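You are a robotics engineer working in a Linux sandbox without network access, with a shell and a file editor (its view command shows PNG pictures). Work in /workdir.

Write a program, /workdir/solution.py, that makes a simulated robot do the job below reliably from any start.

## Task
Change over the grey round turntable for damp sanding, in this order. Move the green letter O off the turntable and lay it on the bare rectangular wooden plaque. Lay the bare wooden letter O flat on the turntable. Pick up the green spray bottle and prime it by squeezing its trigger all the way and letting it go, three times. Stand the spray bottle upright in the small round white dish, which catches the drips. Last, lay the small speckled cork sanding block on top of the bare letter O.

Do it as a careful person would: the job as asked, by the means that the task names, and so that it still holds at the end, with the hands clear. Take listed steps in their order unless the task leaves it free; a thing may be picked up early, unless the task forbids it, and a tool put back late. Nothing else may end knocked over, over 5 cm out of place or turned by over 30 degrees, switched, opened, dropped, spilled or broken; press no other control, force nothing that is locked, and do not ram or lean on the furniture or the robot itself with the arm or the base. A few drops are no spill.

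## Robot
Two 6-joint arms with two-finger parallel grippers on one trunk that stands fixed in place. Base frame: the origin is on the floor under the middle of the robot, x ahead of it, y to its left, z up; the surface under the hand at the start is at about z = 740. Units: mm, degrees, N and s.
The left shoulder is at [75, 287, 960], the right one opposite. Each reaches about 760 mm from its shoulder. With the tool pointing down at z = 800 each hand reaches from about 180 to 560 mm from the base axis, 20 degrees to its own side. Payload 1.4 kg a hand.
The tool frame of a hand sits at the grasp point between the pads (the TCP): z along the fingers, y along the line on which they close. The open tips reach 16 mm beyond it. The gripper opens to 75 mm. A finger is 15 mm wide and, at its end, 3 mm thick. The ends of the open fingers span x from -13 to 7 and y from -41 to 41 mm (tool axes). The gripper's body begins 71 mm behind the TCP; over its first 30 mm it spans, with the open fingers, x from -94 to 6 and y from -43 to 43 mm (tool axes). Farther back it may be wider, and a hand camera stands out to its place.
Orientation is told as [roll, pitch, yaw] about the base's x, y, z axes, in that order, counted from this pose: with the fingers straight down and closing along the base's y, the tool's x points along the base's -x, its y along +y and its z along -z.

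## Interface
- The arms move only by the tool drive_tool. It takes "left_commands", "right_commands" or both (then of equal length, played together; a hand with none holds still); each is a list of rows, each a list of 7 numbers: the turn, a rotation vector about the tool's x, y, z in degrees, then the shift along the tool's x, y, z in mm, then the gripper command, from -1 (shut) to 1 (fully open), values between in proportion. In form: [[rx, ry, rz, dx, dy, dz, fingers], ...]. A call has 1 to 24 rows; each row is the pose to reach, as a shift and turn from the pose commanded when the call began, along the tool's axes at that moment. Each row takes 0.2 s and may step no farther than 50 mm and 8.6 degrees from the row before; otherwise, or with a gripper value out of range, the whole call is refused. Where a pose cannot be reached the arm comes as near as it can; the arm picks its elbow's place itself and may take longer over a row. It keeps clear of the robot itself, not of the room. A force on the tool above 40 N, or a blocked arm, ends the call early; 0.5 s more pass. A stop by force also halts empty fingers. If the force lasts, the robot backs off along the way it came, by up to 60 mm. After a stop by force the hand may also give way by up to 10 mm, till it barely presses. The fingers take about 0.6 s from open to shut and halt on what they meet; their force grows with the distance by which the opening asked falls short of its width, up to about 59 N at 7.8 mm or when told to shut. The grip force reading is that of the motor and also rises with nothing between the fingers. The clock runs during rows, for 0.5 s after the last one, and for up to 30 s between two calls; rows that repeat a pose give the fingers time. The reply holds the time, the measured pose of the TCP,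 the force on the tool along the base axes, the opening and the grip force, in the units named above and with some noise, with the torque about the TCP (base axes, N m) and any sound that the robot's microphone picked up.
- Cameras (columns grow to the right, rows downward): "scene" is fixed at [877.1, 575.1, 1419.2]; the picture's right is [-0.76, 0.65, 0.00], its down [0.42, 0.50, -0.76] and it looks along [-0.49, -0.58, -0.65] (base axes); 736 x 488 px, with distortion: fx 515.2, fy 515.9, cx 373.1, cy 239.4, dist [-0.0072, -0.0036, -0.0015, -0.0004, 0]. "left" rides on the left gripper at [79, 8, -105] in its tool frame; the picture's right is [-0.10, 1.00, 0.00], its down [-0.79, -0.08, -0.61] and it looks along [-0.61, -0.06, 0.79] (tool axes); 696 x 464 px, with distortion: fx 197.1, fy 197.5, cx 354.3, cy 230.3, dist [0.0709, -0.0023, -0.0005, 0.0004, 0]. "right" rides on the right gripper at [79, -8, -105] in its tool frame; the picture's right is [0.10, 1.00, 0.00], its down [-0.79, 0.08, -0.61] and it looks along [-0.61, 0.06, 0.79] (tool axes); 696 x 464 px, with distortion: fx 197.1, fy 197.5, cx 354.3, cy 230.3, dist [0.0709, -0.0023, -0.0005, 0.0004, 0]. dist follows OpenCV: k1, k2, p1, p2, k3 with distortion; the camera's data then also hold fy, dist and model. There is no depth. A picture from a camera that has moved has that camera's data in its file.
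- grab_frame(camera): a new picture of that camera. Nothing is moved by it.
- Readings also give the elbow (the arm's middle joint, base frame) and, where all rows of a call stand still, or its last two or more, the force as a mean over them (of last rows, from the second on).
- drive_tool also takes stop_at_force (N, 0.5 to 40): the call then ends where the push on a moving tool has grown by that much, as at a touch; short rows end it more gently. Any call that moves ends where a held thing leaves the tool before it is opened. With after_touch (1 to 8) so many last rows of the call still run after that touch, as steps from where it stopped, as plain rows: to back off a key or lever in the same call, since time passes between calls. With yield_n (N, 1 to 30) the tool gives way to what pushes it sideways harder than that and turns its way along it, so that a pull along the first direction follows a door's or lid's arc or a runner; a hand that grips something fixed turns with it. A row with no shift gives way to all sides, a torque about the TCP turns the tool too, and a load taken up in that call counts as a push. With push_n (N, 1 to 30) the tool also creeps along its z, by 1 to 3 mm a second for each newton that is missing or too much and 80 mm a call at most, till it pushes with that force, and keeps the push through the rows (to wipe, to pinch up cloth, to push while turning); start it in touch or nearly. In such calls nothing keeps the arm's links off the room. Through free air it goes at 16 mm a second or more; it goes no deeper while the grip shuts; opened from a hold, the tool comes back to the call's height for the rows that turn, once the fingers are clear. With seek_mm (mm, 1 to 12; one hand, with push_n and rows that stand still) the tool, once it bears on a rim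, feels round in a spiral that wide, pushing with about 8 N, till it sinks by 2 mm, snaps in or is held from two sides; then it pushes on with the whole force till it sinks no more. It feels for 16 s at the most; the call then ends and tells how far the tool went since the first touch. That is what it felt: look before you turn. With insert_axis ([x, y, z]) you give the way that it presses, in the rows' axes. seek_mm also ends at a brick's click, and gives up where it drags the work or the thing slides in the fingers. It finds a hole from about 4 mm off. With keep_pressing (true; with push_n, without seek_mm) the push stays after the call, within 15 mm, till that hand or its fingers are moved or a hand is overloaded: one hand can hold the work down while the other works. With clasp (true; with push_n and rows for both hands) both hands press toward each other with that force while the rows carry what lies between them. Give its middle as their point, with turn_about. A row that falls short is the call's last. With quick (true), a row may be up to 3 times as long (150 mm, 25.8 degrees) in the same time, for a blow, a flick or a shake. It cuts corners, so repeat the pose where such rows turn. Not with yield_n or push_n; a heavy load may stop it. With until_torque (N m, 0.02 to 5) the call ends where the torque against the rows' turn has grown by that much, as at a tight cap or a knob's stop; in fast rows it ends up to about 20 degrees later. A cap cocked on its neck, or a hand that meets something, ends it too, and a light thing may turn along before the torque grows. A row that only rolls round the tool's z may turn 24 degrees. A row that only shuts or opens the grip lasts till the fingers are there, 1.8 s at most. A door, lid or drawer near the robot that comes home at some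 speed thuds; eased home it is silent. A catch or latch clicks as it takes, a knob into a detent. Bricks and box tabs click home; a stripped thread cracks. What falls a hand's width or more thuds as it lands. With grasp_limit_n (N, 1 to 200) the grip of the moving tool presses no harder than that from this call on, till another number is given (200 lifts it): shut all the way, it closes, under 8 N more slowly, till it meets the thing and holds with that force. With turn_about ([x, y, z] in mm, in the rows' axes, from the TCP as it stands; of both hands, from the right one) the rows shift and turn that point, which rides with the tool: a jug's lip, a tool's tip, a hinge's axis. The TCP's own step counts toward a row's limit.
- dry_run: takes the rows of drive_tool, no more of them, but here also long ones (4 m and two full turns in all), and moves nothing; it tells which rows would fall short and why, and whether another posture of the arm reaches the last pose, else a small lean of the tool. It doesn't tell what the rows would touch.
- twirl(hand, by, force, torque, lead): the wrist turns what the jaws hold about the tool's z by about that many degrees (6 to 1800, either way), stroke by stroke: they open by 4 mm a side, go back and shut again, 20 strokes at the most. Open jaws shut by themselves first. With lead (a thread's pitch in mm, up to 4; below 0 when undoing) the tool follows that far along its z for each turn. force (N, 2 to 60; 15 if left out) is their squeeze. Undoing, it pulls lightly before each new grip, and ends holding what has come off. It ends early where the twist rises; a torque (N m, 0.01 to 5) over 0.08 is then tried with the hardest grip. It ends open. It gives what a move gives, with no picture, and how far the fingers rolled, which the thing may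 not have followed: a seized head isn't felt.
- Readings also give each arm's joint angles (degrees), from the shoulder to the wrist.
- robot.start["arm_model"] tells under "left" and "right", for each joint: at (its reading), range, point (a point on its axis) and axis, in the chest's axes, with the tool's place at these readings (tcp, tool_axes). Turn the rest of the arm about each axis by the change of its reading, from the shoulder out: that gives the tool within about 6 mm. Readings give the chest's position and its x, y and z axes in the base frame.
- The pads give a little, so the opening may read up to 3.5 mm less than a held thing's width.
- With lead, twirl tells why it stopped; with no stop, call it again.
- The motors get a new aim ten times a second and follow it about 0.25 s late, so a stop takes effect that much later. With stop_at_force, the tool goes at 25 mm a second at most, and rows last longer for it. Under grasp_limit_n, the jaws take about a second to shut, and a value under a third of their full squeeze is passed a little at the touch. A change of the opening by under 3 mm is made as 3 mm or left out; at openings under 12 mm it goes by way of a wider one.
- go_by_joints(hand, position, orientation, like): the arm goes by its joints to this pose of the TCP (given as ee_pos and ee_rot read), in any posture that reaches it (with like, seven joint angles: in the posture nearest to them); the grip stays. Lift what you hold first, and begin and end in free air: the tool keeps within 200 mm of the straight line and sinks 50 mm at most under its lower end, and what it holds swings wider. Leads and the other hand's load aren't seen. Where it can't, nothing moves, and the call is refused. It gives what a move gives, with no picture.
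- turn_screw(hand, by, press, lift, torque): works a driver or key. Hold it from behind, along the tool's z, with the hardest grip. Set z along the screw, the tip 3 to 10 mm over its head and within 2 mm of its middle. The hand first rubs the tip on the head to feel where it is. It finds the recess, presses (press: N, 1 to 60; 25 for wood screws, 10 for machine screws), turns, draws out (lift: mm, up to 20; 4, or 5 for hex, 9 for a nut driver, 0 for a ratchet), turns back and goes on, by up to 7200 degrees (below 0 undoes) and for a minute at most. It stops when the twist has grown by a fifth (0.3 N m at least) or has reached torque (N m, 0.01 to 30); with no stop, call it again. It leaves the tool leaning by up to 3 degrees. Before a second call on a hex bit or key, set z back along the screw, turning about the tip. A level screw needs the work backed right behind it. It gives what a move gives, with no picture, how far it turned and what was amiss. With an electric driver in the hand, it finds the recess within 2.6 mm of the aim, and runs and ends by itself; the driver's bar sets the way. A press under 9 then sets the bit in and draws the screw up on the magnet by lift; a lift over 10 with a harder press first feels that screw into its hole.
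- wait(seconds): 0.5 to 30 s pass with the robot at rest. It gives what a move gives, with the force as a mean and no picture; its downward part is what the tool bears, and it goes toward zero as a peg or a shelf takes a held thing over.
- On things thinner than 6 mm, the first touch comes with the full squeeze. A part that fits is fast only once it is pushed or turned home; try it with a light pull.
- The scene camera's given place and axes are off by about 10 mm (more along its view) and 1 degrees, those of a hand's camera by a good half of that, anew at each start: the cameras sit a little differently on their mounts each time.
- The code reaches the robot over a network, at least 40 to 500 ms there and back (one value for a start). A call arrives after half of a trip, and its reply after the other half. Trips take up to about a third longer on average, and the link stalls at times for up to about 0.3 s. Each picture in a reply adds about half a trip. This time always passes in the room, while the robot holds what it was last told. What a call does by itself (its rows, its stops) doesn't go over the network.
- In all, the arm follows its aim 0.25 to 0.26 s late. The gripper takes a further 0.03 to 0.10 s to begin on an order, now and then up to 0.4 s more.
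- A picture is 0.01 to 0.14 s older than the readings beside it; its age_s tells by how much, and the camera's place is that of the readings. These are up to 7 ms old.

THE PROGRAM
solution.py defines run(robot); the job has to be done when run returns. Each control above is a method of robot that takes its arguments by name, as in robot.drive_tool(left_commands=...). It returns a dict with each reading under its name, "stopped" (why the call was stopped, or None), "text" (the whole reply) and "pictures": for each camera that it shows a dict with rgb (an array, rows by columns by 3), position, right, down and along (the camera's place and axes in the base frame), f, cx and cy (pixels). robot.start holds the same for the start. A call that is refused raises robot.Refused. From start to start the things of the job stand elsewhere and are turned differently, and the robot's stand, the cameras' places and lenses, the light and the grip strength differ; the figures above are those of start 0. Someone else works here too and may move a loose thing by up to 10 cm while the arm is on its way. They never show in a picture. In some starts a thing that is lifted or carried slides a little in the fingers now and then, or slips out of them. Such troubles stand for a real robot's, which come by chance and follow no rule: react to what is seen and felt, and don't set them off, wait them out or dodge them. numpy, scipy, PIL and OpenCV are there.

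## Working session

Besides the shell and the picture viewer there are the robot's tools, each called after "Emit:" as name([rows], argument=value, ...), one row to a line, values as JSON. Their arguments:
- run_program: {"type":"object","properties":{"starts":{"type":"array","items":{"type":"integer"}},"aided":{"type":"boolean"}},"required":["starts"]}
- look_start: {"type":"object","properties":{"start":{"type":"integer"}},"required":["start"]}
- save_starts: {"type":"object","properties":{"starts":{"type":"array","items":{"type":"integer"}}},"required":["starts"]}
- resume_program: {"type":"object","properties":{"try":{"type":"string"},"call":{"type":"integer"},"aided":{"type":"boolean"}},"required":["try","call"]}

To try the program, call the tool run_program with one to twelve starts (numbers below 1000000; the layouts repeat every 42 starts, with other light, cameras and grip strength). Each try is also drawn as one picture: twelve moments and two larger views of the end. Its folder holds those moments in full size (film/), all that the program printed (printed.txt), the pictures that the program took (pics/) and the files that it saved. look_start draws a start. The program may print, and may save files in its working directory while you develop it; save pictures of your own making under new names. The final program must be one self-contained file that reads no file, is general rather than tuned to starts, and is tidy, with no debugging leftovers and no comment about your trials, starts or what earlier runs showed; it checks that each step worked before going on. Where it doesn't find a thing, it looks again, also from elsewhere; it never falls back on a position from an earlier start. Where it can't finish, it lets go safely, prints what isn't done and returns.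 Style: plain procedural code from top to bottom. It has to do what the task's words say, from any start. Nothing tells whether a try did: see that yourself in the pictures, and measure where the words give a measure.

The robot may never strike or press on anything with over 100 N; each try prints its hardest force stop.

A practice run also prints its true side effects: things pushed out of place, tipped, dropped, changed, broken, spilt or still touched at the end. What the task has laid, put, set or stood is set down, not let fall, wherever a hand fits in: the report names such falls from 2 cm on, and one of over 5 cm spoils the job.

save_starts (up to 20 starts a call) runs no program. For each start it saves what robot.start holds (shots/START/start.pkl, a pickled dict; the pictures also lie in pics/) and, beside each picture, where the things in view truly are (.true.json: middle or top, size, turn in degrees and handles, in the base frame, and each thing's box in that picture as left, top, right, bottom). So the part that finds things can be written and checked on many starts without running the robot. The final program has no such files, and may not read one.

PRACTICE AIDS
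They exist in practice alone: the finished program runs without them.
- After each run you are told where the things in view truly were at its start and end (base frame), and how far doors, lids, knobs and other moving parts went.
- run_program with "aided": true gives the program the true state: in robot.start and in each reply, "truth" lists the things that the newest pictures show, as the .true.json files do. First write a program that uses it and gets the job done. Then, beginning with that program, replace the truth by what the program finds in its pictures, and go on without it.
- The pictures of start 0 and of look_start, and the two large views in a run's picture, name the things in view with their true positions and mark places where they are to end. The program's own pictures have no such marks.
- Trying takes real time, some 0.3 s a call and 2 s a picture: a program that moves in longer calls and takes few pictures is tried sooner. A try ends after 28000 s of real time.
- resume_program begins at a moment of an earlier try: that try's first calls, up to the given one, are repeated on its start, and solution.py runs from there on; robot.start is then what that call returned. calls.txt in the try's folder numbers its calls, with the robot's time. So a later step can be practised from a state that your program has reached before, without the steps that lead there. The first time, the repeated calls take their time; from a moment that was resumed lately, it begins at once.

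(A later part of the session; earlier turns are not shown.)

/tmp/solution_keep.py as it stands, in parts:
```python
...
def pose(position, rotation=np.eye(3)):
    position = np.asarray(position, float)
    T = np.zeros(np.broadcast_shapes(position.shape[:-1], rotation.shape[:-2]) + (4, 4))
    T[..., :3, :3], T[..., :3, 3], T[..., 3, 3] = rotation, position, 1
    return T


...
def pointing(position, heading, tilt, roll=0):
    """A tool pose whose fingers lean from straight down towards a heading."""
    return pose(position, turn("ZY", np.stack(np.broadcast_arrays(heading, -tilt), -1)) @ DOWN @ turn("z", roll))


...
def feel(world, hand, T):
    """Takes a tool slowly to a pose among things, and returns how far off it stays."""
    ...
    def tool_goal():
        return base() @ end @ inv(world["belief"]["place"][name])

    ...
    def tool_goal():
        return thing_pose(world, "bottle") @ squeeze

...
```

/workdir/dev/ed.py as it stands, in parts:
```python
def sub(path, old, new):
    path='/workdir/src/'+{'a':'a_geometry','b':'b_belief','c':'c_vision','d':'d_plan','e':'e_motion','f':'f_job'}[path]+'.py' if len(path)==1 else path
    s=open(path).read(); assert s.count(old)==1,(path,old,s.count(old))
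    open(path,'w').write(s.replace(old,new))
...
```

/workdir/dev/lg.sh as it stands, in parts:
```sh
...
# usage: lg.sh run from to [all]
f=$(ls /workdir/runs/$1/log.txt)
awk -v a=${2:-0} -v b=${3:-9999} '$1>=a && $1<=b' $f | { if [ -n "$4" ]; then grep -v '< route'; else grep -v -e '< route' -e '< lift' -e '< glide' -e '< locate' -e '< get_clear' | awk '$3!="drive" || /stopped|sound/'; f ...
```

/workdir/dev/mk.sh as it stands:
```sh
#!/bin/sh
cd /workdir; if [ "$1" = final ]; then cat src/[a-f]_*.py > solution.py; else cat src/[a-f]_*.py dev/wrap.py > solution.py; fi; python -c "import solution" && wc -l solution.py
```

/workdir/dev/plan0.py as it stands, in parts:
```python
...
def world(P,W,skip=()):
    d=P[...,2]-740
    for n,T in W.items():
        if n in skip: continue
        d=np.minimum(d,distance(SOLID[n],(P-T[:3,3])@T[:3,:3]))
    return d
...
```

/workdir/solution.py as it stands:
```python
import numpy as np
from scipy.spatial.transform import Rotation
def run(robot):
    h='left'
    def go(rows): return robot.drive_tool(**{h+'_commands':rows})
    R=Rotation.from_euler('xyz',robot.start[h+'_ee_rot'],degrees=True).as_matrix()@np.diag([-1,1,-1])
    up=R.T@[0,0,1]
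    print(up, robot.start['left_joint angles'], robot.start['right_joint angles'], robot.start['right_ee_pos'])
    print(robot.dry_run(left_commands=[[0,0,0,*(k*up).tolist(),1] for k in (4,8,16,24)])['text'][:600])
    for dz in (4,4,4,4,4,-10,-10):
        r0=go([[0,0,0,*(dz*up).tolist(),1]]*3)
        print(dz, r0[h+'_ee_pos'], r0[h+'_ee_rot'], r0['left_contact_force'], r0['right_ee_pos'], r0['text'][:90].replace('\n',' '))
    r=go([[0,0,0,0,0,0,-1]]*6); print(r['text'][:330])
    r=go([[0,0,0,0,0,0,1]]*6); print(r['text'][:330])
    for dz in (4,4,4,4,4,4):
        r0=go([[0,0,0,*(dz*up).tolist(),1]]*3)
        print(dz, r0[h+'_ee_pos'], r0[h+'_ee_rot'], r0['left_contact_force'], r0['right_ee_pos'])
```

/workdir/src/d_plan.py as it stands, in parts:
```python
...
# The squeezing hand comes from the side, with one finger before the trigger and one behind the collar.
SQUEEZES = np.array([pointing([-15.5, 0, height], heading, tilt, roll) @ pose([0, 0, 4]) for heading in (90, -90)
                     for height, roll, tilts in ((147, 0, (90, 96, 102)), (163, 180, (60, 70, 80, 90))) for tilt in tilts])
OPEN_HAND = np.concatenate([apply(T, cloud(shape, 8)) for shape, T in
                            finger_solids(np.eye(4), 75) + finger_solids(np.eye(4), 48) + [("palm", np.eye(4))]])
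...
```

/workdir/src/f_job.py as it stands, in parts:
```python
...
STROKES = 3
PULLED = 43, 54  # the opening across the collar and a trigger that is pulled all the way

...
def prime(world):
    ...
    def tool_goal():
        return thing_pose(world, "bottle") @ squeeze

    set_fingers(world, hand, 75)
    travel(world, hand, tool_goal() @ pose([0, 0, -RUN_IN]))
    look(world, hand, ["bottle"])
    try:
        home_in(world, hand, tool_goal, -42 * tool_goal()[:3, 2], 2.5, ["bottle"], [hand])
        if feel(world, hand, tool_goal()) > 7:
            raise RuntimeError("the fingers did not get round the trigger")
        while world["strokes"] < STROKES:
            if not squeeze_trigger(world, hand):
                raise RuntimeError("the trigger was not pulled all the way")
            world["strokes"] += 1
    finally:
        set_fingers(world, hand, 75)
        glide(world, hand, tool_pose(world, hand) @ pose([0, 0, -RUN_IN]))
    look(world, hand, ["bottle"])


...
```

```bash
cd /workdir; cat dev/ed.py; python - <<'E'
import sys; sys.path.insert(0,'dev')
from ed import *
sub('d','''SQUEEZES = np.array([pointing([-15.5, 0, height], heading, tilt, roll) @ pose([0, 0, 4]) for heading in (90, -90)
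                     for height, roll, tilts in ((147, 0, (90, 96, 102)), (163, 180, (60, 70, 80, 90))) for tilt in tilts])''',
'''SQUEEZES = np.array([pointing([-15.5, 0, height], heading, tilt, roll) @ pose([0, 0, 4]) for heading in (90, -90)
                     for height, tilt, roll in ((150, 90, 0), (152.5, 96, 0), (155, 102, 0), (163, 60, 180),
                                                (164, 70, 180), (165, 80, 180), (166, 90, 180))])''')
sub('f','PULLED = 43, 54','PULLED = 38, 54')
sub('f','''        if feel(world, hand, tool_goal()) > 7:
            raise RuntimeError("the fingers did not get round the trigger")
        while world["strokes"] < STROKES:
''','''        while world["strokes"] < STROKES:
            if feel(world, hand, tool_goal()) > 7:
                raise RuntimeError("the fingers did not get round the trigger")
''')
E
dev/mk.sh; grep -n "LYING" src/*.py; python dev/t8.py 2>&1 | tail -45 | cut -c1-200
```

```text
def sub(path, old, new):
    path='/workdir/src/'+{'a':'a_geometry','b':'b_belief','c':'c_vision','d':'d_plan','e':'e_motion','f':'f_job'}[path]+'.py' if len(path)==1 else path
    s=open(path).read(); assert s.count(old)==1,(path,old,s.count(old))
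    open(path,'w').write(s.replace(old,new))
def between(path, first, last, new):
    """replace from the start of `first` up to (not including) `last`"""
    path='/workdir/src/'+{'a':'a_geometry','b':'b_belief','c':'c_vision','d':'d_plan','e':'e_motion','f':'f_job'}[path]+'.py' if len(path)==1 else path
    s=open(path).read(); assert s.count(first)==1,(first,s.count(first)); i=s.index(first); j=s.index(last,i+1) if last else len(s)
    open(path,'w').write(s[:i]+new+s[j:])
1858 solution.py
src/c_vision.py:197:LYING = [pose([0, 0, 23.5], turn("x", side)) @ pose([0, 0, -90]) for side in (98, -98)]
src/c_vision.py:201:FALLEN = [pose([0, 0, 0], turn("z", heading)) @ T for T in LYING for heading in range(0, 360, 12)]
src/d_plan.py:143:    for T in LYING:
 0 18r*t56 L >0,9 a10 | 0rt27 L | 1lt45 p1 d0 | 1rt36 L | 7s
 1 9lt56 L >12,18 a40 | 1rt47 L | 1lt45 p1 d0 | 2rt52 L | 4s
 2 7rt27 @740 1lt47 L >0,6 a0 | 0rt36 L | 5lt75 p2 d1 | 6lt0 @740 0rt36 L | 14s
 3 10rt27 @799 4lt60 L >0,-3 a0 | 0rt36 L | 2lt60 p1 d0 | 6lt27 @740 0rt36 L | 22s
 4 ASIDE 9lt40 L [600 240] 14rt52 @740g10 6lt52 L >-18,6 a5 | 0rt36 L | 3lt75 p1 d0 | 0rt47 L | 14s
 5 9rt36 @740 3lt52 L >6,0 a0 | 0rt27 L | 3lt65 p1 d0 | 0rt42 L | 20s
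 6 4lt60 L >-0,9 a0 | 6rt52 L | 2lt45 p2 d0 | 5rt52 L | 3s
 7 7rt56 L >12,-3 a30 | 0rt27 L | 3rt70 p1 d0 | 0rt42 L | 5s
 8 2lt56 L >0,-21 a0 | 0rt47 L | 4lt45 p0 d0 | 2rt47 L | 4s
 9 10rt36 @740 4lt47 L >-24,12 a10 | 0rt27 L | 1lt55 p1 d0 | 0rt42 L | 9s
10 18lt60 L >18,-15 a30 | 3rt15 L | 4lt50 p4 d0 | 1rt42 L | 10s
11 2lt56 L >0,-3 a0 | 0rt27 L | 4lt70 p1 d0 | 0rt42 L | 6s
12 0lt36 L >0,0 a0 | 0lt27 L | 4lt25 p4 d0 | 5lt36c-2 L | 8s
13 13l*t36 L >-0,-3 a0 | 0lt36 L | 4lt30 p3 d0 | 1lt36 L | 13s
14 ASIDE 5lt50 L [630 300] 10rt47 @740 4lt52 L >-12,0 a0 | 0rt36 L | 9lt50 p1 dinf | 0rt47 L | 8s
15 ASIDE 5lt70 L [720 210] 6lt60 L >12,-6 a0 | 0rt27 L | 3lt70 p1 d0 | 0rt42 L | 5s
16 12lt64 @799 1lt56 L >0,0 a0 | 2rt52 L | 1lt40 p1 d0 | 5rt52 L | 16s
17 9rt56 L >-12,6 a80 | 0rt27 L | 1lt45 p1 d0 | 0rt36 L | 5s
18 12rt60 L >0,-9 a70 | 3rt15 L | 4lt55 p3 d0 | 1rt42 L | 7s
19 20r*t56 Lg12 >0,-3 a0 | 0rt36 L | 8rt45 @740 2lt60 p1 d0 | 0rt36 L | 23s
20 10rt56 L >-12,6 a75 | 0rt27 L | 1lt45 p1 d0 | 6lt0 @740 0rt42 L | 22s
21 1lt36 L >0,0 a10 | 0lt0 L | 1lt45 p1 d0 | 1lt15 L | 6s
22 12rt60 L >0,0 a30 | 0rt36 L | 1lt45 p1 d0 | 0rt36 L | 11s
23 15rt47 @740 1lt42 L >0,0 a0 | 0rt36 L | 7rt45 @740 1lt45 p1 d0 | 7rt47 L | 13s
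24 10rt36 @799 4lt60 L >0,0 a0 | 0rt36 L | 3lt35 p2 d0 | 0rt36 L | 17s
25 12rt60 L >-12,0 a50 | 5rt52 L | 1lt45 p1 d0 | 3rt52 L | 10s
26 1lt36 Lc0 >0,3 a0 | 0lt15 L | 8lt55 p4 d0 | 0lt27 L | 9s
27 10rt47 L >12,-9 a60 | 0rt27 L | 4lt50 p3 d0 | 0rt27 L | 11s
29 ASIDE 2lt75 L [750 240] 21lt60 Lm10 >-36,-3 a10 | 0rt27 L | 6lt75 p4 d0 | 0rt42 L | 13s
30 15rt60 L >-6,-12 a65 | 0rt27 L | 4lt35 p2 d0 | 0rt42 L | 15s
31 ASIDE 2lt75 L [750 270] 13rt47 @740 5lt52 L >-12,3 a5 | 0rt42 L | 6lt75 p4 d0 | 1rt47 L | 19s
32 2lt47 Lc1 >0,-15 a10 | 0lt27 L | 1lt45 p1 d0 | 5lt15 L | 6s
33 0lt15 L >0,0 a0 | 0lt15 L | 5lt55 p4 d0 | 0lt15 L | 10s
34 46r*t56 Lg10m6 >-36,-3 a35 | 0rt36 L | 4lt45 p4 d0 | 0rt36 L | 14s
35 0lt42 L >-0,12 a0 | 0rt47 L | 3lt20 p3 d0 | 2lt47 L | 4s
36 0rt15 L >0,0 a0 | 1rt15 L | 1rt45 p1 d0 | 0rt0 L | 9s
37 ASIDE 12lt55 L [630 150] 42r*t56 Lm5 >36,-18 a20 | 1rt42 L | 6lt75 p3 d0 | 0rt47 L | 11s
38 11rt60 L >-12,9 a20 | 0rt27 L | 6lt40 p4 d1 | 0rt36 L | 7s
39 6lt15g8 L >-12,-3 a0 | 0lt27 L | 2lt45 p2 d0 | 5lt15 L | 6s
40 0lt27 L >0,0 a0 | 0lt15 L | 2lt35 p2 d0 | 0lt15 L | 10s
41 0lt36 L >0,0 a0 | 0lt0 L | 2lt40 p1 d0 | 1lt15 L | 9s
```

Emit:
run_program(starts=[6,11,17,18,20,21,22,23,25,26,27,30], aided=true)

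```text
start 6: the program ran to its end; ended at 423 s after 210 calls; force stops 0; side effects: none; picture: runs/025_start6/film.png
truly, at the start (base frame, mm): ring letter middle [678.0, -59.0, 813.0], turned -116.0 degrees; bare plaque middle [627.0, 120.0, 749.0], turned 6.0 degrees; bare oh letter middle [491.0, -260.0, 755.0], turned -157.0 degrees; banding wheel top top [690.0, -40.0, 798.0], turned -90.0 degrees; water mister middle [335.0, 61.0, 852.0], turned 87.0 degrees; small spray bottle trigger middle [333.0, 31.0, 920.0], turned to -0.0 degrees (shut 0.0, open 20.0); mixing dish middle [346.0, 192.0, 754.0], turned -104.0 degrees; sanding block middle [482.0, -34.0, 755.0], turned -154.0 degrees; bare aitch letter middle [640.0, 285.0, 755.0], turned -93.0 degrees
truly, at the end (base frame, mm): ring letter middle [631.0, 125.0, 773.0], turned -84.0 degrees; bare plaque middle [629.0, 119.0, 749.0], turned 6.0 degrees; bare oh letter middle [667.0, -60.0, 813.0], turned -71.0 degrees; water mister middle [360.0, 185.0, 861.0], turned 158.0 degrees; small spray bottle trigger middle [391.0, 170.0, 927.0], turned to -0.0 degrees (shut 0.0, open 20.0); mixing dish middle [349.0, 191.0, 754.0], turned -104.0 degrees; sanding block middle [670.0, -49.0, 844.0], turned -168.0 degrees; stencilled serif letter middle [463.0, -743.0, 755.0], turned -90.0 degrees; mosaic letter middle [568.0, -577.0, 755.0], turned -90.0 degrees
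truly, parts that move: small spray bottle trigger turns from 0 (shut) to 20 (open) degrees: -0 at the start, -0 to 20 on the way, -0 at the end; banding wheel head turns from 0 (shut) to 360 (open) degrees: -0 at the start, -4.2 to 9.5 on the way, 9.5 at the end
The turntable is changed over.

start 11: the program ran to its end; ended at 418 s after 235 calls; force stops 0; side effects: none; picture: runs/025_start11/film.png
truly, at the start (base frame, mm): ring letter middle [574.0, -153.0, 813.0], turned 46.0 degrees; bare plaque middle [673.0, 10.0, 749.0], turned 115.0 degrees; bare oh letter middle [383.0, -136.0, 755.0], turned -147.0 degrees; banding wheel top top [601.0, -163.0, 798.0], turned -135.0 degrees; water mister middle [429.0, 80.0, 852.0], turned 77.0 degrees; small spray bottle trigger middle [422.0, 50.0, 920.0], turned to -0.0 degrees (shut 0.0, open 20.0); mixing dish middle [721.0, 262.0, 754.0], turned 127.0 degrees; sanding block middle [304.0, 13.0, 755.0], turned -91.0 degrees; stencilled tee letter middle [222.0, -365.0, 755.0], turned -135.0 degrees; banding wheel head middle [601.0, -163.0, 792.0], turned to -0.0 degrees (shut 0.0, open 360.0); banding wheel middle [601.0, -163.0, 762.0], turned -135.0 degrees; mosaic letter middle [135.0, -457.0, 755.0], turned -135.0 degrees
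truly, at the end (base frame, mm): ring letter middle [674.0, 16.0, 773.0], turned 26.0 degrees; bare plaque middle [673.0, 10.0, 749.0], turned 115.0 degrees; bare oh letter middle [602.0, -164.0, 813.0], turned -93.0 degrees; water mister middle [732.0, 260.0, 862.0], turned 177.0 degrees; small spray bottle trigger middle [762.0, 257.0, 929.0], turned to -0.0 degrees (shut 0.0, open 20.0); mixing dish middle [723.0, 262.0, 754.0], turned 127.0 degrees; sanding block middle [599.0, -166.0, 844.0], turned 176.0 degrees; jar lid middle [319.0, -624.0, 819.0], turned 160.0 degrees; sage paint jar middle [319.0, -624.0, 782.0], turned 160.0 degrees; mosaic letter middle [135.0, -457.0, 755.0], turned -135.0 degrees; stencilled tee letter middle [222.0, -365.0, 755.0], turned -135.0 degrees; tub lid middle [81.0, -632.0, 789.0], turned 171.0 degrees; filler tub middle [81.0, -632.0, 765.0], turned 171.0 degrees; black paintbrush middle [262.0, -789.0, 829.0], turned -174.0 degrees; grey paintbrush middle [457.0, -532.0, 746.0], turned -57.0 degrees; jar lid middle [113.0, -775.0, 805.0], turned -142.0 degrees
truly, parts that move: small spray bottle trigger turns from 0 (shut) to 20 (open) degrees: -0 at the start, -0 to 20 on the way, -0 at the end; banding wheel head turns from 0 (shut) to 360 (open) degrees: -0 at the start, -0 to 3.5 on the way, 3.5 at the end; glue gun trigger turns from 0 (shut) to 22 (open) degrees: -0 at the start, -0 to -0 on the way, -0 at the end; glue gun switch slides from 0 (shut) to 16 (open) mm: 0 at the start, 0 to 0 on the way, 0 at the end
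The turntable is changed over.

start 17: the program ran to its end; ended at 412 s after 205 calls; force stops 0; side effects: none; picture: runs/025_start17/film.png
truly, at the start (base frame, mm): ring letter middle [614.0, -175.0, 813.0], turned -104.0 degrees; bare plaque middle [678.0, 1.0, 749.0], turned -56.0 degrees; bare oh letter middle [312.0, -156.0, 755.0], turned 55.0 degrees; banding wheel top top [601.0, -163.0, 798.0], turned -135.0 degrees; water mister middle [431.0, 112.0, 852.0], turned 122.0 degrees; small spray bottle trigger middle [447.0, 86.0, 920.0], turned to -0.0 degrees (shut 0.0, open 20.0); mixing dish middle [598.0, 304.0, 754.0], turned -120.0 degrees; sanding block middle [332.0, 37.0, 755.0], turned -135.0 degrees; jar lid middle [319.0, -624.0, 819.0], turned 160.0 degrees; stencilled tee letter middle [222.0, -365.0, 755.0], turned -135.0 degrees; mosaic letter middle [135.0, -457.0, 755.0], turned -135.0 degrees; sage paint jar middle [319.0, -624.0, 782.0], turned 160.0 degrees; tub lid middle [81.0, -632.0, 789.0], turned 171.0 degrees; grey paintbrush middle [457.0, -532.0, 746.0], turned -57.0 degrees; filler tub middle [81.0, -632.0, 765.0], turned 171.0 degrees; crumpled glove middle [423.0, -648.0, 746.0]
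truly, at the end (base frame, mm): ring letter middle [682.0, 13.0, 773.0], turned -72.0 degrees; bare plaque middle [679.0, 1.0, 749.0], turned -57.0 degrees; bare oh letter middle [601.0, -163.0, 813.0], turned -6.0 degrees; banding wheel top top [601.0, -163.0, 798.0], turned -137.0 degrees; water mister middle [607.0, 300.0, 862.0], turned 178.0 degrees; small spray bottle trigger middle [638.0, 296.0, 929.0], turned to -0.0 degrees (shut 0.0, open 20.0); mixing dish middle [599.0, 304.0, 754.0], turned -120.0 degrees; sanding block middle [601.0, -164.0, 844.0], turned -112.0 degrees; jar lid middle [319.0, -624.0, 819.0], turned 160.0 degrees; sage paint jar middle [319.0, -624.0, 782.0], turned 160.0 degrees; mosaic letter middle [135.0, -457.0, 755.0], turned -135.0 degrees; stencilled tee letter middle [222.0, -365.0, 755.0], turned -135.0 degrees; tub lid middle [81.0, -632.0, 789.0], turned 171.0 degrees; filler tub middle [81.0, -632.0, 765.0], turned 171.0 degrees; black paintbrush middle [262.0, -789.0, 829.0], turned -174.0 degrees; grey paintbrush middle [457.0, -532.0, 746.0], turned -57.0 degrees
truly, parts that move: small spray bottle trigger turns from 0 (shut) to 20 (open) degrees: -0 at the start, -0 to 20 on the way, -0 at the end; banding wheel head turns from 0 (shut) to 360 (open) degrees: 0 at the start, -2.3 to 0 on the way, -2.2 at the end
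Trouble: the bare O is not where it was
The turntable is changed over.

start 18: the program ran to its end; ended at 414 s after 244 calls; force stops 0; side effects: none; picture: runs/025_start18/film.png
truly, at the start (base frame, mm): ring letter middle [570.0, -164.0, 813.0], turned 52.0 degrees; bare plaque middle [689.0, 22.0, 749.0], turned -44.0 degrees; bare oh letter middle [283.0, -160.0, 755.0], turned -81.0 degrees; banding wheel top top [601.0, -163.0, 798.0], turned -135.0 degrees; water mister middle [494.0, 97.0, 852.0], turned -58.0 degrees; small spray bottle trigger middle [478.0, 123.0, 920.0], turned to -0.0 degrees (shut 0.0, open 20.0); mixing dish middle [655.0, 289.0, 754.0], turned 43.0 degrees; sanding block middle [406.0, 14.0, 755.0], turned 156.0 degrees; jar lid middle [319.0, -624.0, 819.0], turned 160.0 degrees; stencilled tee letter middle [222.0, -365.0, 755.0], turned -135.0 degrees; mosaic letter middle [135.0, -457.0, 755.0], turned -135.0 degrees; sage paint jar middle [319.0, -624.0, 782.0], turned 160.0 degrees; tub lid middle [81.0, -632.0, 789.0], turned 171.0 degrees; grey paintbrush middle [457.0, -532.0, 746.0], turned -57.0 degrees; filler tub middle [81.0, -632.0, 765.0], turned 171.0 degrees; crumpled glove middle [423.0, -648.0, 746.0]
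truly, at the end (base frame, mm): ring letter middle [688.0, 18.0, 773.0], turned 120.0 degrees; bare plaque middle [691.0, 22.0, 749.0], turned -44.0 degrees; bare oh letter middle [590.0, -159.0, 813.0], turned 34.0 degrees; water mister middle [649.0, 288.0, 862.0], turned -1.0 degrees; small spray bottle trigger middle [620.0, 288.0, 930.0], turned to -0.0 degrees (shut 0.0, open 20.0); mixing dish middle [656.0, 289.0, 754.0], turned 43.0 degrees; sanding block middle [595.0, -157.0, 844.0], turned 146.0 degrees; jar lid middle [319.0, -624.0, 819.0], turned 160.0 degrees; sage paint jar middle [319.0, -624.0, 782.0], turned 160.0 degrees; mosaic letter middle [135.0, -457.0, 755.0], turned -135.0 degrees; stencilled tee letter middle [222.0, -365.0, 755.0], turned -135.0 degrees; tub lid middle [81.0, -632.0, 789.0], turned 171.0 degrees; filler tub middle [81.0, -632.0, 765.0], turned 171.0 degrees; black paintbrush middle [263.0, -789.0, 829.0], turned -174.0 degrees; grey paintbrush middle [457.0, -532.0, 746.0], turned -57.0 degrees; jar lid middle [114.0, -775.0, 805.0], turned -142.0 degrees
truly, parts that move: small spray bottle trigger turns from 0 (shut) to 20 (open) degrees: -0 at the start, -0 to 20 on the way, -0 at the end; banding wheel head turns from 0 (shut) to 360 (open) degrees: -0 at the start, -5.4 to -0 on the way, -5.3 at the end
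The turntable is changed over.

start 20: the program ran to its end; ended at 435 s after 191 calls; force stops 0; side effects: none; picture: runs/025_start20/film.png
truly, at the start (base frame, mm): ring letter middle [568.0, -155.0, 813.0], turned -130.0 degrees; bare plaque middle [692.0, -3.0, 749.0], turned -49.0 degrees; bare oh letter middle [382.0, -233.0, 755.0], turned -119.0 degrees; banding wheel top top [601.0, -163.0, 798.0], turned -135.0 degrees; water mister middle [468.0, 97.0, 852.0], turned 120.0 degrees; small spray bottle trigger middle [483.0, 71.0, 920.0], turned to -0.0 degrees (shut 0.0, open 20.0); mixing dish middle [576.0, 201.0, 754.0], turned -15.0 degrees; sanding block middle [298.0, -28.0, 755.0], turned -158.0 degrees; stencilled tee letter middle [222.0, -365.0, 755.0], turned -135.0 degrees; banding wheel head middle [601.0, -163.0, 792.0], turned to -0.0 degrees (shut 0.0, open 360.0); mosaic letter middle [135.0, -457.0, 755.0], turned -135.0 degrees; banding wheel middle [601.0, -163.0, 762.0], turned -135.0 degrees
truly, at the end (base frame, mm): ring letter middle [697.0, 7.0, 773.0], turned -66.0 degrees; bare plaque middle [693.0, -2.0, 749.0], turned -49.0 degrees; bare oh letter middle [601.0, -166.0, 813.0], turned -61.0 degrees; banding wheel top top [601.0, -163.0, 798.0], turned -134.0 degrees; water mister middle [584.0, 195.0, 862.0], turned 163.0 degrees; small spray bottle trigger middle [613.0, 184.0, 929.0], turned to -0.0 degrees (shut 0.0, open 20.0); mixing dish middle [576.0, 201.0, 754.0], turned -15.0 degrees; sanding block middle [601.0, -168.0, 844.0], turned -152.0 degrees; jar lid middle [319.0, -624.0, 819.0], turned 160.0 degrees; sage paint jar middle [319.0, -624.0, 782.0], turned 160.0 degrees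; mosaic letter middle [135.0, -457.0, 755.0], turned -135.0 degrees; stencilled tee letter middle [222.0, -365.0, 755.0], turned -135.0 degrees; tub lid middle [81.0, -632.0, 789.0], turned 171.0 degrees; filler tub middle [81.0, -632.0, 765.0], turned 171.0 degrees; black paintbrush middle [263.0, -789.0, 829.0], turned -174.0 degrees; grey paintbrush middle [457.0, -532.0, 746.0], turned -57.0 degrees
truly, parts that move: small spray bottle trigger turns from 0 (shut) to 20 (open) degrees: -0 at the start, -0 to 20 on the way, -0 at the end; banding wheel head turns from 0 (shut) to 360 (open) degrees: -0 at the start, -1.5 to 1 on the way, 0.7 at the end
The turntable is changed over.

start 21: the program ran to its end; ended at 385 s after 185 calls; force stops 0; side effects: none; picture: runs/025_start21/film.png
truly, at the start (base frame, mm): ring letter middle [559.0, 341.0, 813.0], turned -3.0 degrees; bare plaque middle [573.0, 530.0, 749.0], turned 158.0 degrees; bare oh letter middle [325.0, 153.0, 755.0], turned -97.0 degrees; banding wheel top top [540.0, 360.0, 798.0], turned -90.0 degrees; water mister middle [356.0, 547.0, 852.0], turned -175.0 degrees; small spray bottle trigger middle [387.0, 549.0, 920.0], turned to -0.0 degrees (shut 0.0, open 20.0); mixing dish middle [207.0, 560.0, 754.0], turned 178.0 degrees; sanding block middle [218.0, 351.0, 755.0], turned 145.0 degrees; tub lid middle [504.0, -339.0, 789.0], turned -144.0 degrees; stencilled serif letter middle [313.0, -343.0, 755.0], turned -90.0 degrees; filler tub middle [504.0, -339.0, 765.0], turned -144.0 degrees; mosaic letter middle [418.0, -177.0, 755.0], turned -90.0 degrees; daisy letter middle [438.0, -476.0, 758.0], turned -90.0 degrees; jar lid middle [628.0, -417.0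, 805.0], turned -97.0 degrees; mint paint jar middle [628.0, -417.0, 775.0], turned -97.0 degrees; stencilled tee letter middle [415.0, -51.0, 755.0], turned -90.0 degrees
truly, at the end (base frame, mm): ring letter middle [576.0, 532.0, 773.0], turned -107.0 degrees; bare plaque middle [573.0, 530.0, 749.0], turned 158.0 degrees; bare oh letter middle [541.0, 364.0, 813.0], turned 15.0 degrees; water mister middle [218.0, 561.0, 861.0], turned -165.0 degrees; small spray bottle trigger middle [249.0, 567.0, 929.0], turned to -0.0 degrees (shut 0.0, open 20.0); mixing dish middle [208.0, 560.0, 754.0], turned 179.0 degrees; sanding block middle [544.0, 364.0, 844.0], turned 81.0 degrees; stencilled serif letter middle [313.0, -343.0, 755.0], turned -90.0 degrees; daisy letter middle [438.0, -476.0, 758.0], turned -90.0 degrees; flowered mug middle [511.0, -645.0, 791.0], turned -154.0 degrees; tub lid middle [504.0, -339.0, 789.0], turned -144.0 degrees; filler tub middle [504.0, -339.0, 765.0], turned -144.0 degrees; banding wheel head middle [540.0, 360.0, 792.0], turned to 1.8 degrees (shut 0.0, open 360.0); bare aitch letter middle [490.0, 685.0, 755.0], turned -93.0 degrees; patterned dish middle [252.0, -814.0, 750.0], turned 166.0 degrees
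truly, parts that move: small spray bottle trigger turns from 0 (shut) to 20 (open) degrees: -0 at the start, -0 to 20 on the way, -0 at the end; banding wheel head turns from 0 (shut) to 360 (open) degrees: 0 at the start, -2.4 to 1.9 on the way, 1.8 at the end
The turntable is changed over.

start 22: the program ran to its end; ended at 423 s after 182 calls; force stops 0; side effects: none; picture: runs/025_start22/film.png
truly, at the start (base frame, mm): ring letter middle [618.0, -157.0, 813.0], turned 34.0 degrees; bare plaque middle [663.0, 13.0, 749.0], turned 126.0 degrees; bare oh letter middle [368.0, -181.0, 755.0], turned 58.0 degrees; banding wheel top top [601.0, -163.0, 798.0], turned -135.0 degrees; water mister middle [381.0, 55.0, 852.0], turned 125.0 degrees; small spray bottle trigger middle [399.0, 30.0, 920.0], turned to -0.0 degrees (shut 0.0, open 20.0); mixing dish middle [595.0, 211.0, 754.0], turned -124.0 degrees; sanding block middle [481.0, -33.0, 755.0], turned 132.0 degrees; stencilled tee letter middle [222.0, -365.0, 755.0], turned -135.0 degrees; banding wheel head middle [601.0, -163.0, 792.0], turned to 0.0 degrees (shut 0.0, open 360.0); banding wheel middle [601.0, -163.0, 762.0], turned -135.0 degrees; mosaic letter middle [135.0, -457.0, 755.0], turned -135.0 degrees
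truly, at the end (base frame, mm): ring letter middle [666.0, 23.0, 773.0], turned 72.0 degrees; bare plaque middle [663.0, 13.0, 749.0], turned 126.0 degrees; bare oh letter middle [602.0, -163.0, 813.0], turned 85.0 degrees; water mister middle [604.0, 209.0, 861.0], turned 176.0 degrees; small spray bottle trigger middle [635.0, 207.0, 929.0], turned to -0.0 degrees (shut 0.0, open 20.0); mixing dish middle [596.0, 211.0, 754.0], turned -125.0 degrees; sanding block middle [599.0, -161.0, 844.0], turned 175.0 degrees; jar lid middle [319.0, -624.0, 819.0], turned 160.0 degrees; sage paint jar middle [319.0, -624.0, 782.0], turned 160.0 degrees; mosaic letter middle [135.0, -457.0, 755.0], turned -135.0 degrees; stencilled tee letter middle [222.0, -365.0, 755.0], turned -135.0 degrees; tub lid middle [81.0, -632.0, 789.0], turned 171.0 degrees; filler tub middle [81.0, -632.0, 765.0], turned 171.0 degrees; black paintbrush middle [262.0, -789.0, 829.0], turned -174.0 degrees; grey paintbrush middle [457.0, -532.0, 746.0], turned -57.0 degrees; jar lid middle [113.0, -775.0, 805.0], turned -142.0 degrees
truly, parts that move: small spray bottle trigger turns from 0 (shut) to 20 (open) degrees: -0 at the start, -0 to 20 on the way, -0 at the end; banding wheel head turns from 0 (shut) to 360 (open) degrees: 0 at the start, 0 to 2.9 on the way, 2.9 at the end
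The turntable is changed over.

start 23: the program ran to its end; ended at 451 s after 249 calls; force stops 0; side effects: none; picture: runs/025_start23/film.png
truly, at the start (base frame, mm): ring letter middle [643.0, -114.0, 813.0], turned 137.0 degrees; bare plaque middle [678.0, 97.0, 749.0], turned 135.0 degrees; bare oh letter middle [295.0, -87.0, 755.0], turned -174.0 degrees; banding wheel top top [636.0, -127.0, 798.0], turned -135.0 degrees; water mister middle [380.0, 69.0, 852.0], turned 56.0 degrees; small spray bottle trigger middle [363.0, 44.0, 920.0], turned to -0.0 degrees (shut 0.0, open 20.0); mixing dish middle [612.0, 302.0, 754.0], turned -105.0 degrees; sanding block middle [486.0, -31.0, 755.0], turned -100.0 degrees; stencilled tee letter middle [257.0, -329.0, 755.0], turned -135.0 degrees; banding wheel head middle [636.0, -127.0, 792.0], turned to -0.0 degrees (shut 0.0, open 360.0); mosaic letter middle [171.0, -421.0, 755.0], turned -135.0 degrees; banding wheel middle [636.0, -127.0, 762.0], turned -135.0 degrees
truly, at the end (base frame, mm): ring letter middle [680.0, 95.0, 773.0], turned 45.0 degrees; bare plaque middle [679.0, 97.0, 749.0], turned 135.0 degrees; bare oh letter middle [638.0, -128.0, 813.0], turned 109.0 degrees; water mister middle [621.0, 300.0, 862.0], turned 176.0 degrees; small spray bottle trigger middle [650.0, 298.0, 930.0], turned to -0.0 degrees (shut 0.0, open 20.0); mixing dish middle [613.0, 302.0, 754.0], turned -105.0 degrees; sanding block middle [638.0, -128.0, 844.0], turned -161.0 degrees; jar lid middle [355.0, -589.0, 819.0], turned 160.0 degrees; tub lid middle [117.0, -596.0, 789.0], turned 171.0 degrees; sage paint jar middle [355.0, -589.0, 782.0], turned 160.0 degrees; mosaic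 letter middle [171.0, -421.0, 755.0], turned -135.0 degrees; filler tub middle [117.0, -596.0, 765.0], turned 171.0 degrees; black paintbrush middle [298.0, -753.0, 829.0], turned -174.0 degrees; stencilled tee letter middle [257.0, -329.0, 755.0], turned -135.0 degrees; jar lid middle [149.0, -739.0, 805.0], turned -142.0 degrees; bottle cap middle [208.0, -846.0, 934.0], turned -164.0 degrees
truly, parts that move: small spray bottle trigger turns from 0 (shut) to 20 (open) degrees: -0 at the start, -0 to 20 on the way, -0 at the end; banding wheel head turns from 0 (shut) to 360 (open) degrees: -0 at the start, -0 to 1.2 on the way, 1.1 at the end
The turntable is changed over.

start 25: the program ran to its end; ended at 410 s after 205 calls; force stops 0; side effects: none; picture: runs/025_start25/film.png
truly, at the start (base frame, mm): ring letter middle [687.0, -18.0, 813.0], turned -42.0 degrees; bare plaque middle [635.0, 137.0, 749.0], turned 4.0 degrees; bare oh letter middle [587.0, -224.0, 755.0], turned 28.0 degrees; banding wheel top top [690.0, -40.0, 798.0], turned -90.0 degrees; water mister middle [367.0, 63.0, 852.0], turned -174.0 degrees; small spray bottle trigger middle [398.0, 66.0, 920.0], turned to -0.0 degrees (shut 0.0, open 20.0); mixing dish middle [442.0, 345.0, 754.0], turned -60.0 degrees; sanding block middle [511.0, -54.0, 755.0], turned 173.0 degrees; banding wheel head middle [690.0, -40.0, 792.0], turned to -0.0 degrees (shut 0.0, open 360.0)
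truly, at the end (base frame, mm): ring letter middle [638.0, 137.0, 773.0], turned -85.0 degrees; bare plaque middle [636.0, 136.0, 749.0], turned 4.0 degrees; bare oh letter middle [680.0, -50.0, 813.0], turned 93.0 degrees; banding wheel top top [690.0, -40.0, 798.0], turned -87.0 degrees; water mister middle [452.0, 340.0, 861.0], turned -177.0 degrees; small spray bottle trigger middle [484.0, 340.0, 929.0], turned to -0.0 degrees (shut 0.0, open 20.0); mixing dish middle [442.0, 345.0, 754.0], turned -61.0 degrees; sanding block middle [685.0, -49.0, 844.0], turned -171.0 degrees; stencilled serif letter middle [463.0, -743.0, 755.0], turned -90.0 degrees; mosaic letter middle [568.0, -577.0, 755.0], turned -90.0 degrees; stencilled tee letter middle [565.0, -451.0, 755.0], turned -90.0 degrees
truly, parts that move: small spray bottle trigger turns from 0 (shut) to 20 (open) degrees: -0 at the start, -0 to 20 on the way, -0 at the end; banding wheel head turns from 0 (shut) to 360 (open) degrees: -0 at the start, -0.8 to 3.1 on the way, 3.1 at the end; glue gun trigger turns from 0 (shut) to 22 (open) degrees: -0 at the start, -0 to -0 on the way, -0 at the end
Trouble: the green O is not where it was
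The turntable is changed over.

start 26: the program ran to its end; ended at 385 s after 167 calls; force stops 0; side effects: none; picture: runs/025_start26/film.png
truly, at the start (base frame, mm): ring letter middle [503.0, 303.0, 813.0], turned 177.0 degrees; bare plaque middle [579.0, 490.0, 749.0], turned 174.0 degrees; bare oh letter middle [386.0, 91.0, 755.0], turned -12.0 degrees; banding wheel top top [540.0, 310.0, 798.0], turned -90.0 degrees; water mister middle [389.0, 471.0, 852.0], turned 103.0 degrees; small spray bottle trigger middle [396.0, 441.0, 920.0], turned to -0.0 degrees (shut 0.0, open 20.0); mixing dish middle [312.0, 641.0, 754.0], turned -61.0 degrees; sanding block middle [301.0, 360.0, 755.0], turned 81.0 degrees; mosaic letter middle [418.0, -227.0, 755.0], turned -90.0 degrees; tub lid middle [504.0, -389.0, 789.0], turned -144.0 degrees; stencilled serif letter middle [313.0, -393.0, 755.0], turned -90.0 degrees; filler tub middle [504.0, -389.0, 765.0], turned -144.0 degrees; stencilled tee letter middle [415.0, -101.0, 755.0], turned -90.0 degrees; daisy letter middle [438.0, -526.0, 758.0], turned -90.0 degrees; jar lid middle [667.0, -216.0, 819.0], turned -155.0 degrees; jar lid middle [628.0, -467.0, 805.0], turned -97.0 degrees
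truly, at the end (base frame, mm): ring letter middle [571.0, 488.0, 773.0], turned 84.0 degrees; bare plaque middle [579.0, 490.0, 749.0], turned 174.0 degrees; bare oh letter middle [545.0, 310.0, 813.0], turned 7.0 degrees; water mister middle [296.0, 644.0, 861.0], turned -7.0 degrees; small spray bottle trigger middle [262.0, 648.0, 927.0], turned to -0.0 degrees (shut 0.0, open 20.0); mixing dish middle [310.0, 642.0, 754.0], turned -61.0 degrees; sanding block middle [543.0, 308.0, 844.0], turned 71.0 degrees; stencilled serif letter middle [313.0, -393.0, 755.0], turned -90.0 degrees; banding wheel head middle [540.0, 310.0, 792.0], turned to 3.4 degrees (shut 0.0, open 360.0); daisy letter middle [438.0, -526.0, 758.0], turned -90.0 degrees; tub lid middle [504.0, -389.0, 789.0], turned -144.0 degrees; banding wheel middle [540.0, 310.0, 762.0], turned -90.0 degrees; filler tub middle [504.0, -389.0, 765.0], turned -144.0 degrees; mosaic letter middle [418.0, -227.0, 755.0], turned -90.0 degrees; bare aitch letter middle [490.0, 635.0, 755.0], turned -93.0 degrees; flowered mug middle [511.0, -695.0, 791.0], turned -154.0 degrees
truly, parts that move: small spray bottle trigger turns from 0 (shut) to 20 (open) degrees: -0 at the start, -0 to 20 on the way, -0 at the end; banding wheel head turns from 0 (shut) to 360 (open) degrees: -0 at the start, -0 to 4 on the way, 3.4 at the end
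The turntable is changed over.

start 27: the program ran to its end; ended at 412 s after 192 calls; force stops 0; side effects: none; picture: runs/025_start27/film.png
truly, at the start (base frame, mm): ring letter middle [547.0, -197.0, 813.0], turned -143.0 degrees; bare plaque middle [654.0, -47.0, 749.0], turned 117.0 degrees; bare oh letter middle [304.0, -232.0, 755.0], turned -117.0 degrees; banding wheel top top [566.0, -198.0, 798.0], turned -135.0 degrees; water mister middle [544.0, 85.0, 852.0], turned -72.0 degrees; small spray bottle trigger middle [535.0, 114.0, 920.0], turned to -0.0 degrees (shut 0.0, open 20.0); mixing dish middle [488.0, 235.0, 754.0], turned -47.0 degrees; sanding block middle [264.0, -47.0, 755.0], turned 79.0 degrees; jar lid middle [284.0, -659.0, 819.0], turned 160.0 degrees; stencilled tee letter middle [187.0, -400.0, 755.0], turned -135.0 degrees; mosaic letter middle [100.0, -492.0, 755.0], turned -135.0 degrees; sage paint jar middle [284.0, -659.0, 782.0], turned 160.0 degrees; grey paintbrush middle [422.0, -567.0, 746.0], turned -57.0 degrees; tub lid middle [46.0, -667.0, 789.0], turned 171.0 degrees; crumpled glove middle [387.0, -684.0, 746.0]; filler tub middle [46.0, -667.0, 765.0], turned 171.0 degrees
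truly, at the end (base frame, mm): ring letter middle [659.0, -30.0, 773.0], turned -93.0 degrees; bare plaque middle [655.0, -47.0, 749.0], turned 117.0 degrees; bare oh letter middle [565.0, -197.0, 813.0], turned -102.0 degrees; water mister middle [485.0, 223.0, 861.0], turned 17.0 degrees; small spray bottle trigger middle [459.0, 206.0, 929.0], turned to -0.0 degrees (shut 0.0, open 20.0); mixing dish middle [489.0, 235.0, 754.0], turned -48.0 degrees; sanding block middle [562.0, -197.0, 844.0], turned -12.0 degrees; jar lid middle [284.0, -659.0, 819.0], turned 160.0 degrees; stencilled tee letter middle [187.0, -400.0, 755.0], turned -135.0 degrees; sage paint jar middle [284.0, -659.0, 782.0], turned 160.0 degrees; mosaic letter middle [100.0, -492.0, 755.0], turned -135.0 degrees; tub lid middle [46.0, -667.0, 789.0], turned 171.0 degrees; grey paintbrush middle [422.0, -567.0, 746.0], turned -57.0 degrees; filler tub middle [46.0, -667.0, 765.0], turned 171.0 degrees; crumpled glove middle [387.0, -684.0, 746.0]; black paintbrush middle [227.0, -824.0, 829.0], turned -174.0 degrees
truly, parts that move: small spray bottle trigger turns from 0 (shut) to 20 (open) degrees: -0 at the start, -0 to 20 on the way, -0 at the end; banding wheel head turns from 0 (shut) to 360 (open) degrees: -0 at the start, -0.6 to 0.1 on the way, 0.1 at the end
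The turntable is changed over.

start 30: the program ran to its end; ended at 380 s after 179 calls; force stops 0; side effects: none; picture: runs/025_start30/film.png
truly, at the start (base frame, mm): ring letter middle [586.0, -165.0, 813.0], turned 145.0 degrees; bare plaque middle [721.0, 0.0, 749.0], turned -45.0 degrees; bare oh letter middle [315.0, -172.0, 755.0], turned -57.0 degrees; banding wheel top top [601.0, -163.0, 798.0], turned -135.0 degrees; water mister middle [513.0, 114.0, 852.0], turned -60.0 degrees; small spray bottle trigger middle [498.0, 140.0, 920.0], turned to -0.0 degrees (shut 0.0, open 20.0); mixing dish middle [572.0, 251.0, 754.0], turned 154.0 degrees; sanding block middle [443.0, -79.0, 755.0], turned 155.0 degrees; jar lid middle [319.0, -624.0, 819.0], turned 160.0 degrees; stencilled tee letter middle [222.0, -365.0, 755.0], turned -135.0 degrees; mosaic letter middle [135.0, -457.0, 755.0], turned -135.0 degrees; sage paint jar middle [319.0, -624.0, 782.0], turned 160.0 degrees; tub lid middle [81.0, -632.0, 789.0], turned 171.0 degrees; grey paintbrush middle [457.0, -532.0, 746.0], turned -57.0 degrees; filler tub middle [81.0, -632.0, 765.0], turned 171.0 degrees; crumpled glove middle [423.0, -648.0, 746.0]
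truly, at the end (base frame, mm): ring letter middle [707.0, 4.0, 773.0], turned 110.0 degrees; bare plaque middle [722.0, 0.0, 749.0], turned -45.0 degrees; bare oh letter middle [603.0, -163.0, 813.0], turned -68.0 degrees; banding wheel top top [601.0, -163.0, 798.0], turned -136.0 degrees; water mister middle [564.0, 255.0, 862.0], turned -28.0 degrees; small spray bottle trigger middle [537.0, 270.0, 929.0], turned to -0.0 degrees (shut 0.0, open 20.0); mixing dish middle [573.0, 251.0, 754.0], turned 154.0 degrees; sanding block middle [603.0, -164.0, 844.0], turned -156.0 degrees; jar lid middle [319.0, -624.0, 819.0], turned 160.0 degrees; sage paint jar middle [319.0, -624.0, 782.0], turned 160.0 degrees; mosaic letter middle [135.0, -457.0, 755.0], turned -135.0 degrees; stencilled tee letter middle [222.0, -365.0, 755.0], turned -135.0 degrees; tub lid middle [81.0, -632.0, 789.0], turned 171.0 degrees; filler tub middle [81.0, -632.0, 765.0], turned 171.0 degrees; black paintbrush middle [263.0, -789.0, 829.0], turned -174.0 degrees; grey paintbrush middle [457.0, -532.0, 746.0], turned -57.0 degrees
truly, parts that move: small spray bottle trigger turns from 0 (shut) to 20 (open) degrees: -0 at the start, -0 to 20 on the way, -0 at the end; banding wheel head turns from 0 (shut) to 360 (open) degrees: -0 at the start, -1.1 to 0.1 on the way, -1.1 at the end
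The turntable is changed over.
```

```bash
cd /workdir; for r in runs/025_*; do awk -v r=$r '/< travel/{t=$0} /drive/{pw=w; for(i=1;i<=NF;i++) if($i=="w") w=$(i+1)} /squeeze_trigger/{ if(!n++){match(t,/h-?[0-9]+ t[0-9]+/); printf "%s %s ", r, substr(t,RSTART,RLENGTH)} printf "%s ", pw} END{print ""}' $r/log.txt; done; grep -H -e JUMP -e '!!' -e sound runs/021_*/log.txt runs/025_*/log.txt | sed -e 's/  */ /g' -e 's#runs/##' -e 's#/log.txt##' | cut -c1-170
```

```text
runs/025_start11 h89 t70 50.0 48.3 49.6 
runs/025_start17 h89 t96 51.8 51.8 52.0 
runs/025_start18 h88 t70 51.0 51.2 51.1 
runs/025_start20 h75 t90 51.2 51.0 51.2 
runs/025_start21 h104 t96 51.5 51.2 51.5 
runs/025_start22 h90 t89 51.1 50.8 51.1 
runs/025_start23 h87 t96 51.6 51.4 51.6 
runs/025_start25 h90 t90 51.5 51.5 51.5 
runs/025_start26 h-15 t60 47.6 48.9 49.6 
runs/025_start27 h106 t70 50.9 51.1 50.9 
runs/025_start30 h44 t90 51.4 51.4 51.2 
runs/025_start6 h74 t91 51.1 50.6 50.4 
021_start10: 96 169.7 look#29 left gre | tur gre pla | JUMP ['pla'] (-0,3,0) gre(0,0,1 t1/1) pla(10,0,-1) 1.2s
021_start24: 29 92.2 look#17 right gre | tur gre bot dis blo | JUMP ['gre'] (0,3,0) WHEEL 10.4 1.3s
021_start24: 29 92.2 !! pick RuntimeError('the green O is not where it was')
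021_start5: 8 29.7 look#1 left tur gre? bot? bar dis pla blo | tur bar dis pla blo | JUMP ['tur', 'gre', 'bot', 'bar', 'dis', 'pla', 'blo'] (-11,-3,0) bar(-2,3,0) dis(3,-
021_start8: 8 26.8 look#1 left tur gre? bot bar dis pla blo | tur bot bar dis pla blo | JUMP ['bot'] (-4,-1,0) 4.8s
025_start17: 8 32.6 look#1 left tur gre? bot bar dis? pla blo | tur bot bar pla blo | JUMP ['bar', 'blo'] (6,-0,0) 6.7s
025_start17: 82 194.4 look#47 scene bar | tur gre bot bar dis pla blo | JUMP ['bar'] (1,3,0) bar(-4,-2,0) 1.6s
025_start17: 82 194.4 !! pick RuntimeError('the bare O is not where it was')
025_start18: 8 30.1 look#1 left tur gre? bot bar dis? pla blo | tur bot bar pla blo | JUMP ['tur', 'gre', 'bot', 'bar', 'dis', 'pla', 'blo'] (-6,-6,0) bar(-4,3,0) blo(-2,
025_start21: 16 43.1 look#1 left tur gre bot bar dis pla blo | tur gre bot bar dis pla blo | JUMP ['tur', 'gre', 'bot', 'bar', 'dis', 'pla', 'blo'] (-4,-4,0) tur(8,-0,0) 
025_start21: 22 62.7 look#4 right tur | tur bot bar dis blo | JUMP ['tur'] (-1,-2,0) tur(-5,18,0) 2.9s
025_start21: 25 70.3 look#5 left tur | tur gre bar pla | JUMP ['tur'] (0,-2,0) tur(3,-1,0) 1.5s
025_start22: 8 30.4 look#1 left tur gre? bot bar dis pla blo | tur bot bar dis pla blo | JUMP ['tur', 'gre', 'bot', 'bar', 'dis', 'pla', 'blo'] (1,-1,0) 7.9s
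025_start23: 8 27.7 look#1 left tur gre? bot bar dis pla blo | tur bot bar dis pla blo | JUMP ['tur', 'gre', 'bot', 'bar', 'pla', 'blo'] (-3,5,0) bar(-4,4,0) dis(5,-0,-0)
025_start25: 57 153.3 look#25 left gre | tur gre dis pla | JUMP ['gre'] (-0,-5,0) 0.8s
025_start25: 57 153.3 !! pick RuntimeError('the green O is not where it was')
025_start26: 98 254.6 look#39 right bot | bot blo | JUMP ['blo'] (-6,7,0) blo(1,20,0) dis(-5,-1,0) bot(3,0,5 t0/0) 0.9s
025_start26:137 322.1 look#51 scene bar blo | tur gre bot bar dis blo | JUMP ['blo'] (-7,7,0) dis(-4,0,1) bot(1,-2,2 t3/3) 1.4s
025_start27: 8 37.1 look#1 left tur gre? bot bar dis pla blo | tur bot bar dis pla blo | JUMP ['tur', 'gre', 'bar', 'blo'] (-4,5,0) 3.4s
025_start6: 8 29.4 look#1 left tur gre? bot bar dis pla blo? | tur bot bar dis pla | JUMP ['tur', 'gre', 'bot', 'bar', 'dis', 'pla', 'blo'] (-9,-1,0) 4.2s
025_start6: 8 29.4 look#2 right tur gre blo | tur gre bot bar dis pla blo | JUMP ['tur'] (-5,-1,0) tur(11,2,-0) 1.7s
025_start6: 98 216.9 look#41 scene bot | tur gre bot bar dis pla blo | JUMP ['bot'] (-3,-0,0) bot(5,-3,7 t4/4) 0.5s
025_start6:141 280.9 look#45 right bot? | | JUMP ['bot'] (-3,-0,0) bot(-1,-3,4 t6/5) 0.8s
025_start6:160 319.5 look#52 right bot dis? | tur gre bot bar pla blo | JUMP ['bot'] (-3,-0,1) bot(-1,-2,1 t3/2) 0.8s
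025_start6:191 379.4 look#62 right blo | tur gre blo | JUMP ['blo'] (-4,-1,1) bar(-4,5,-0) blo(26,10,0) bot(-1,-1,1 t3/3) WHEEL 9.5 1.4s
025_start6:195 387.8 look#64 right bar? blo | tur gre pla blo | JUMP ['blo'] (-4,-1,0) bar(-4,5,0) bot(-1,-1,2 t3/3) 2.6s
```

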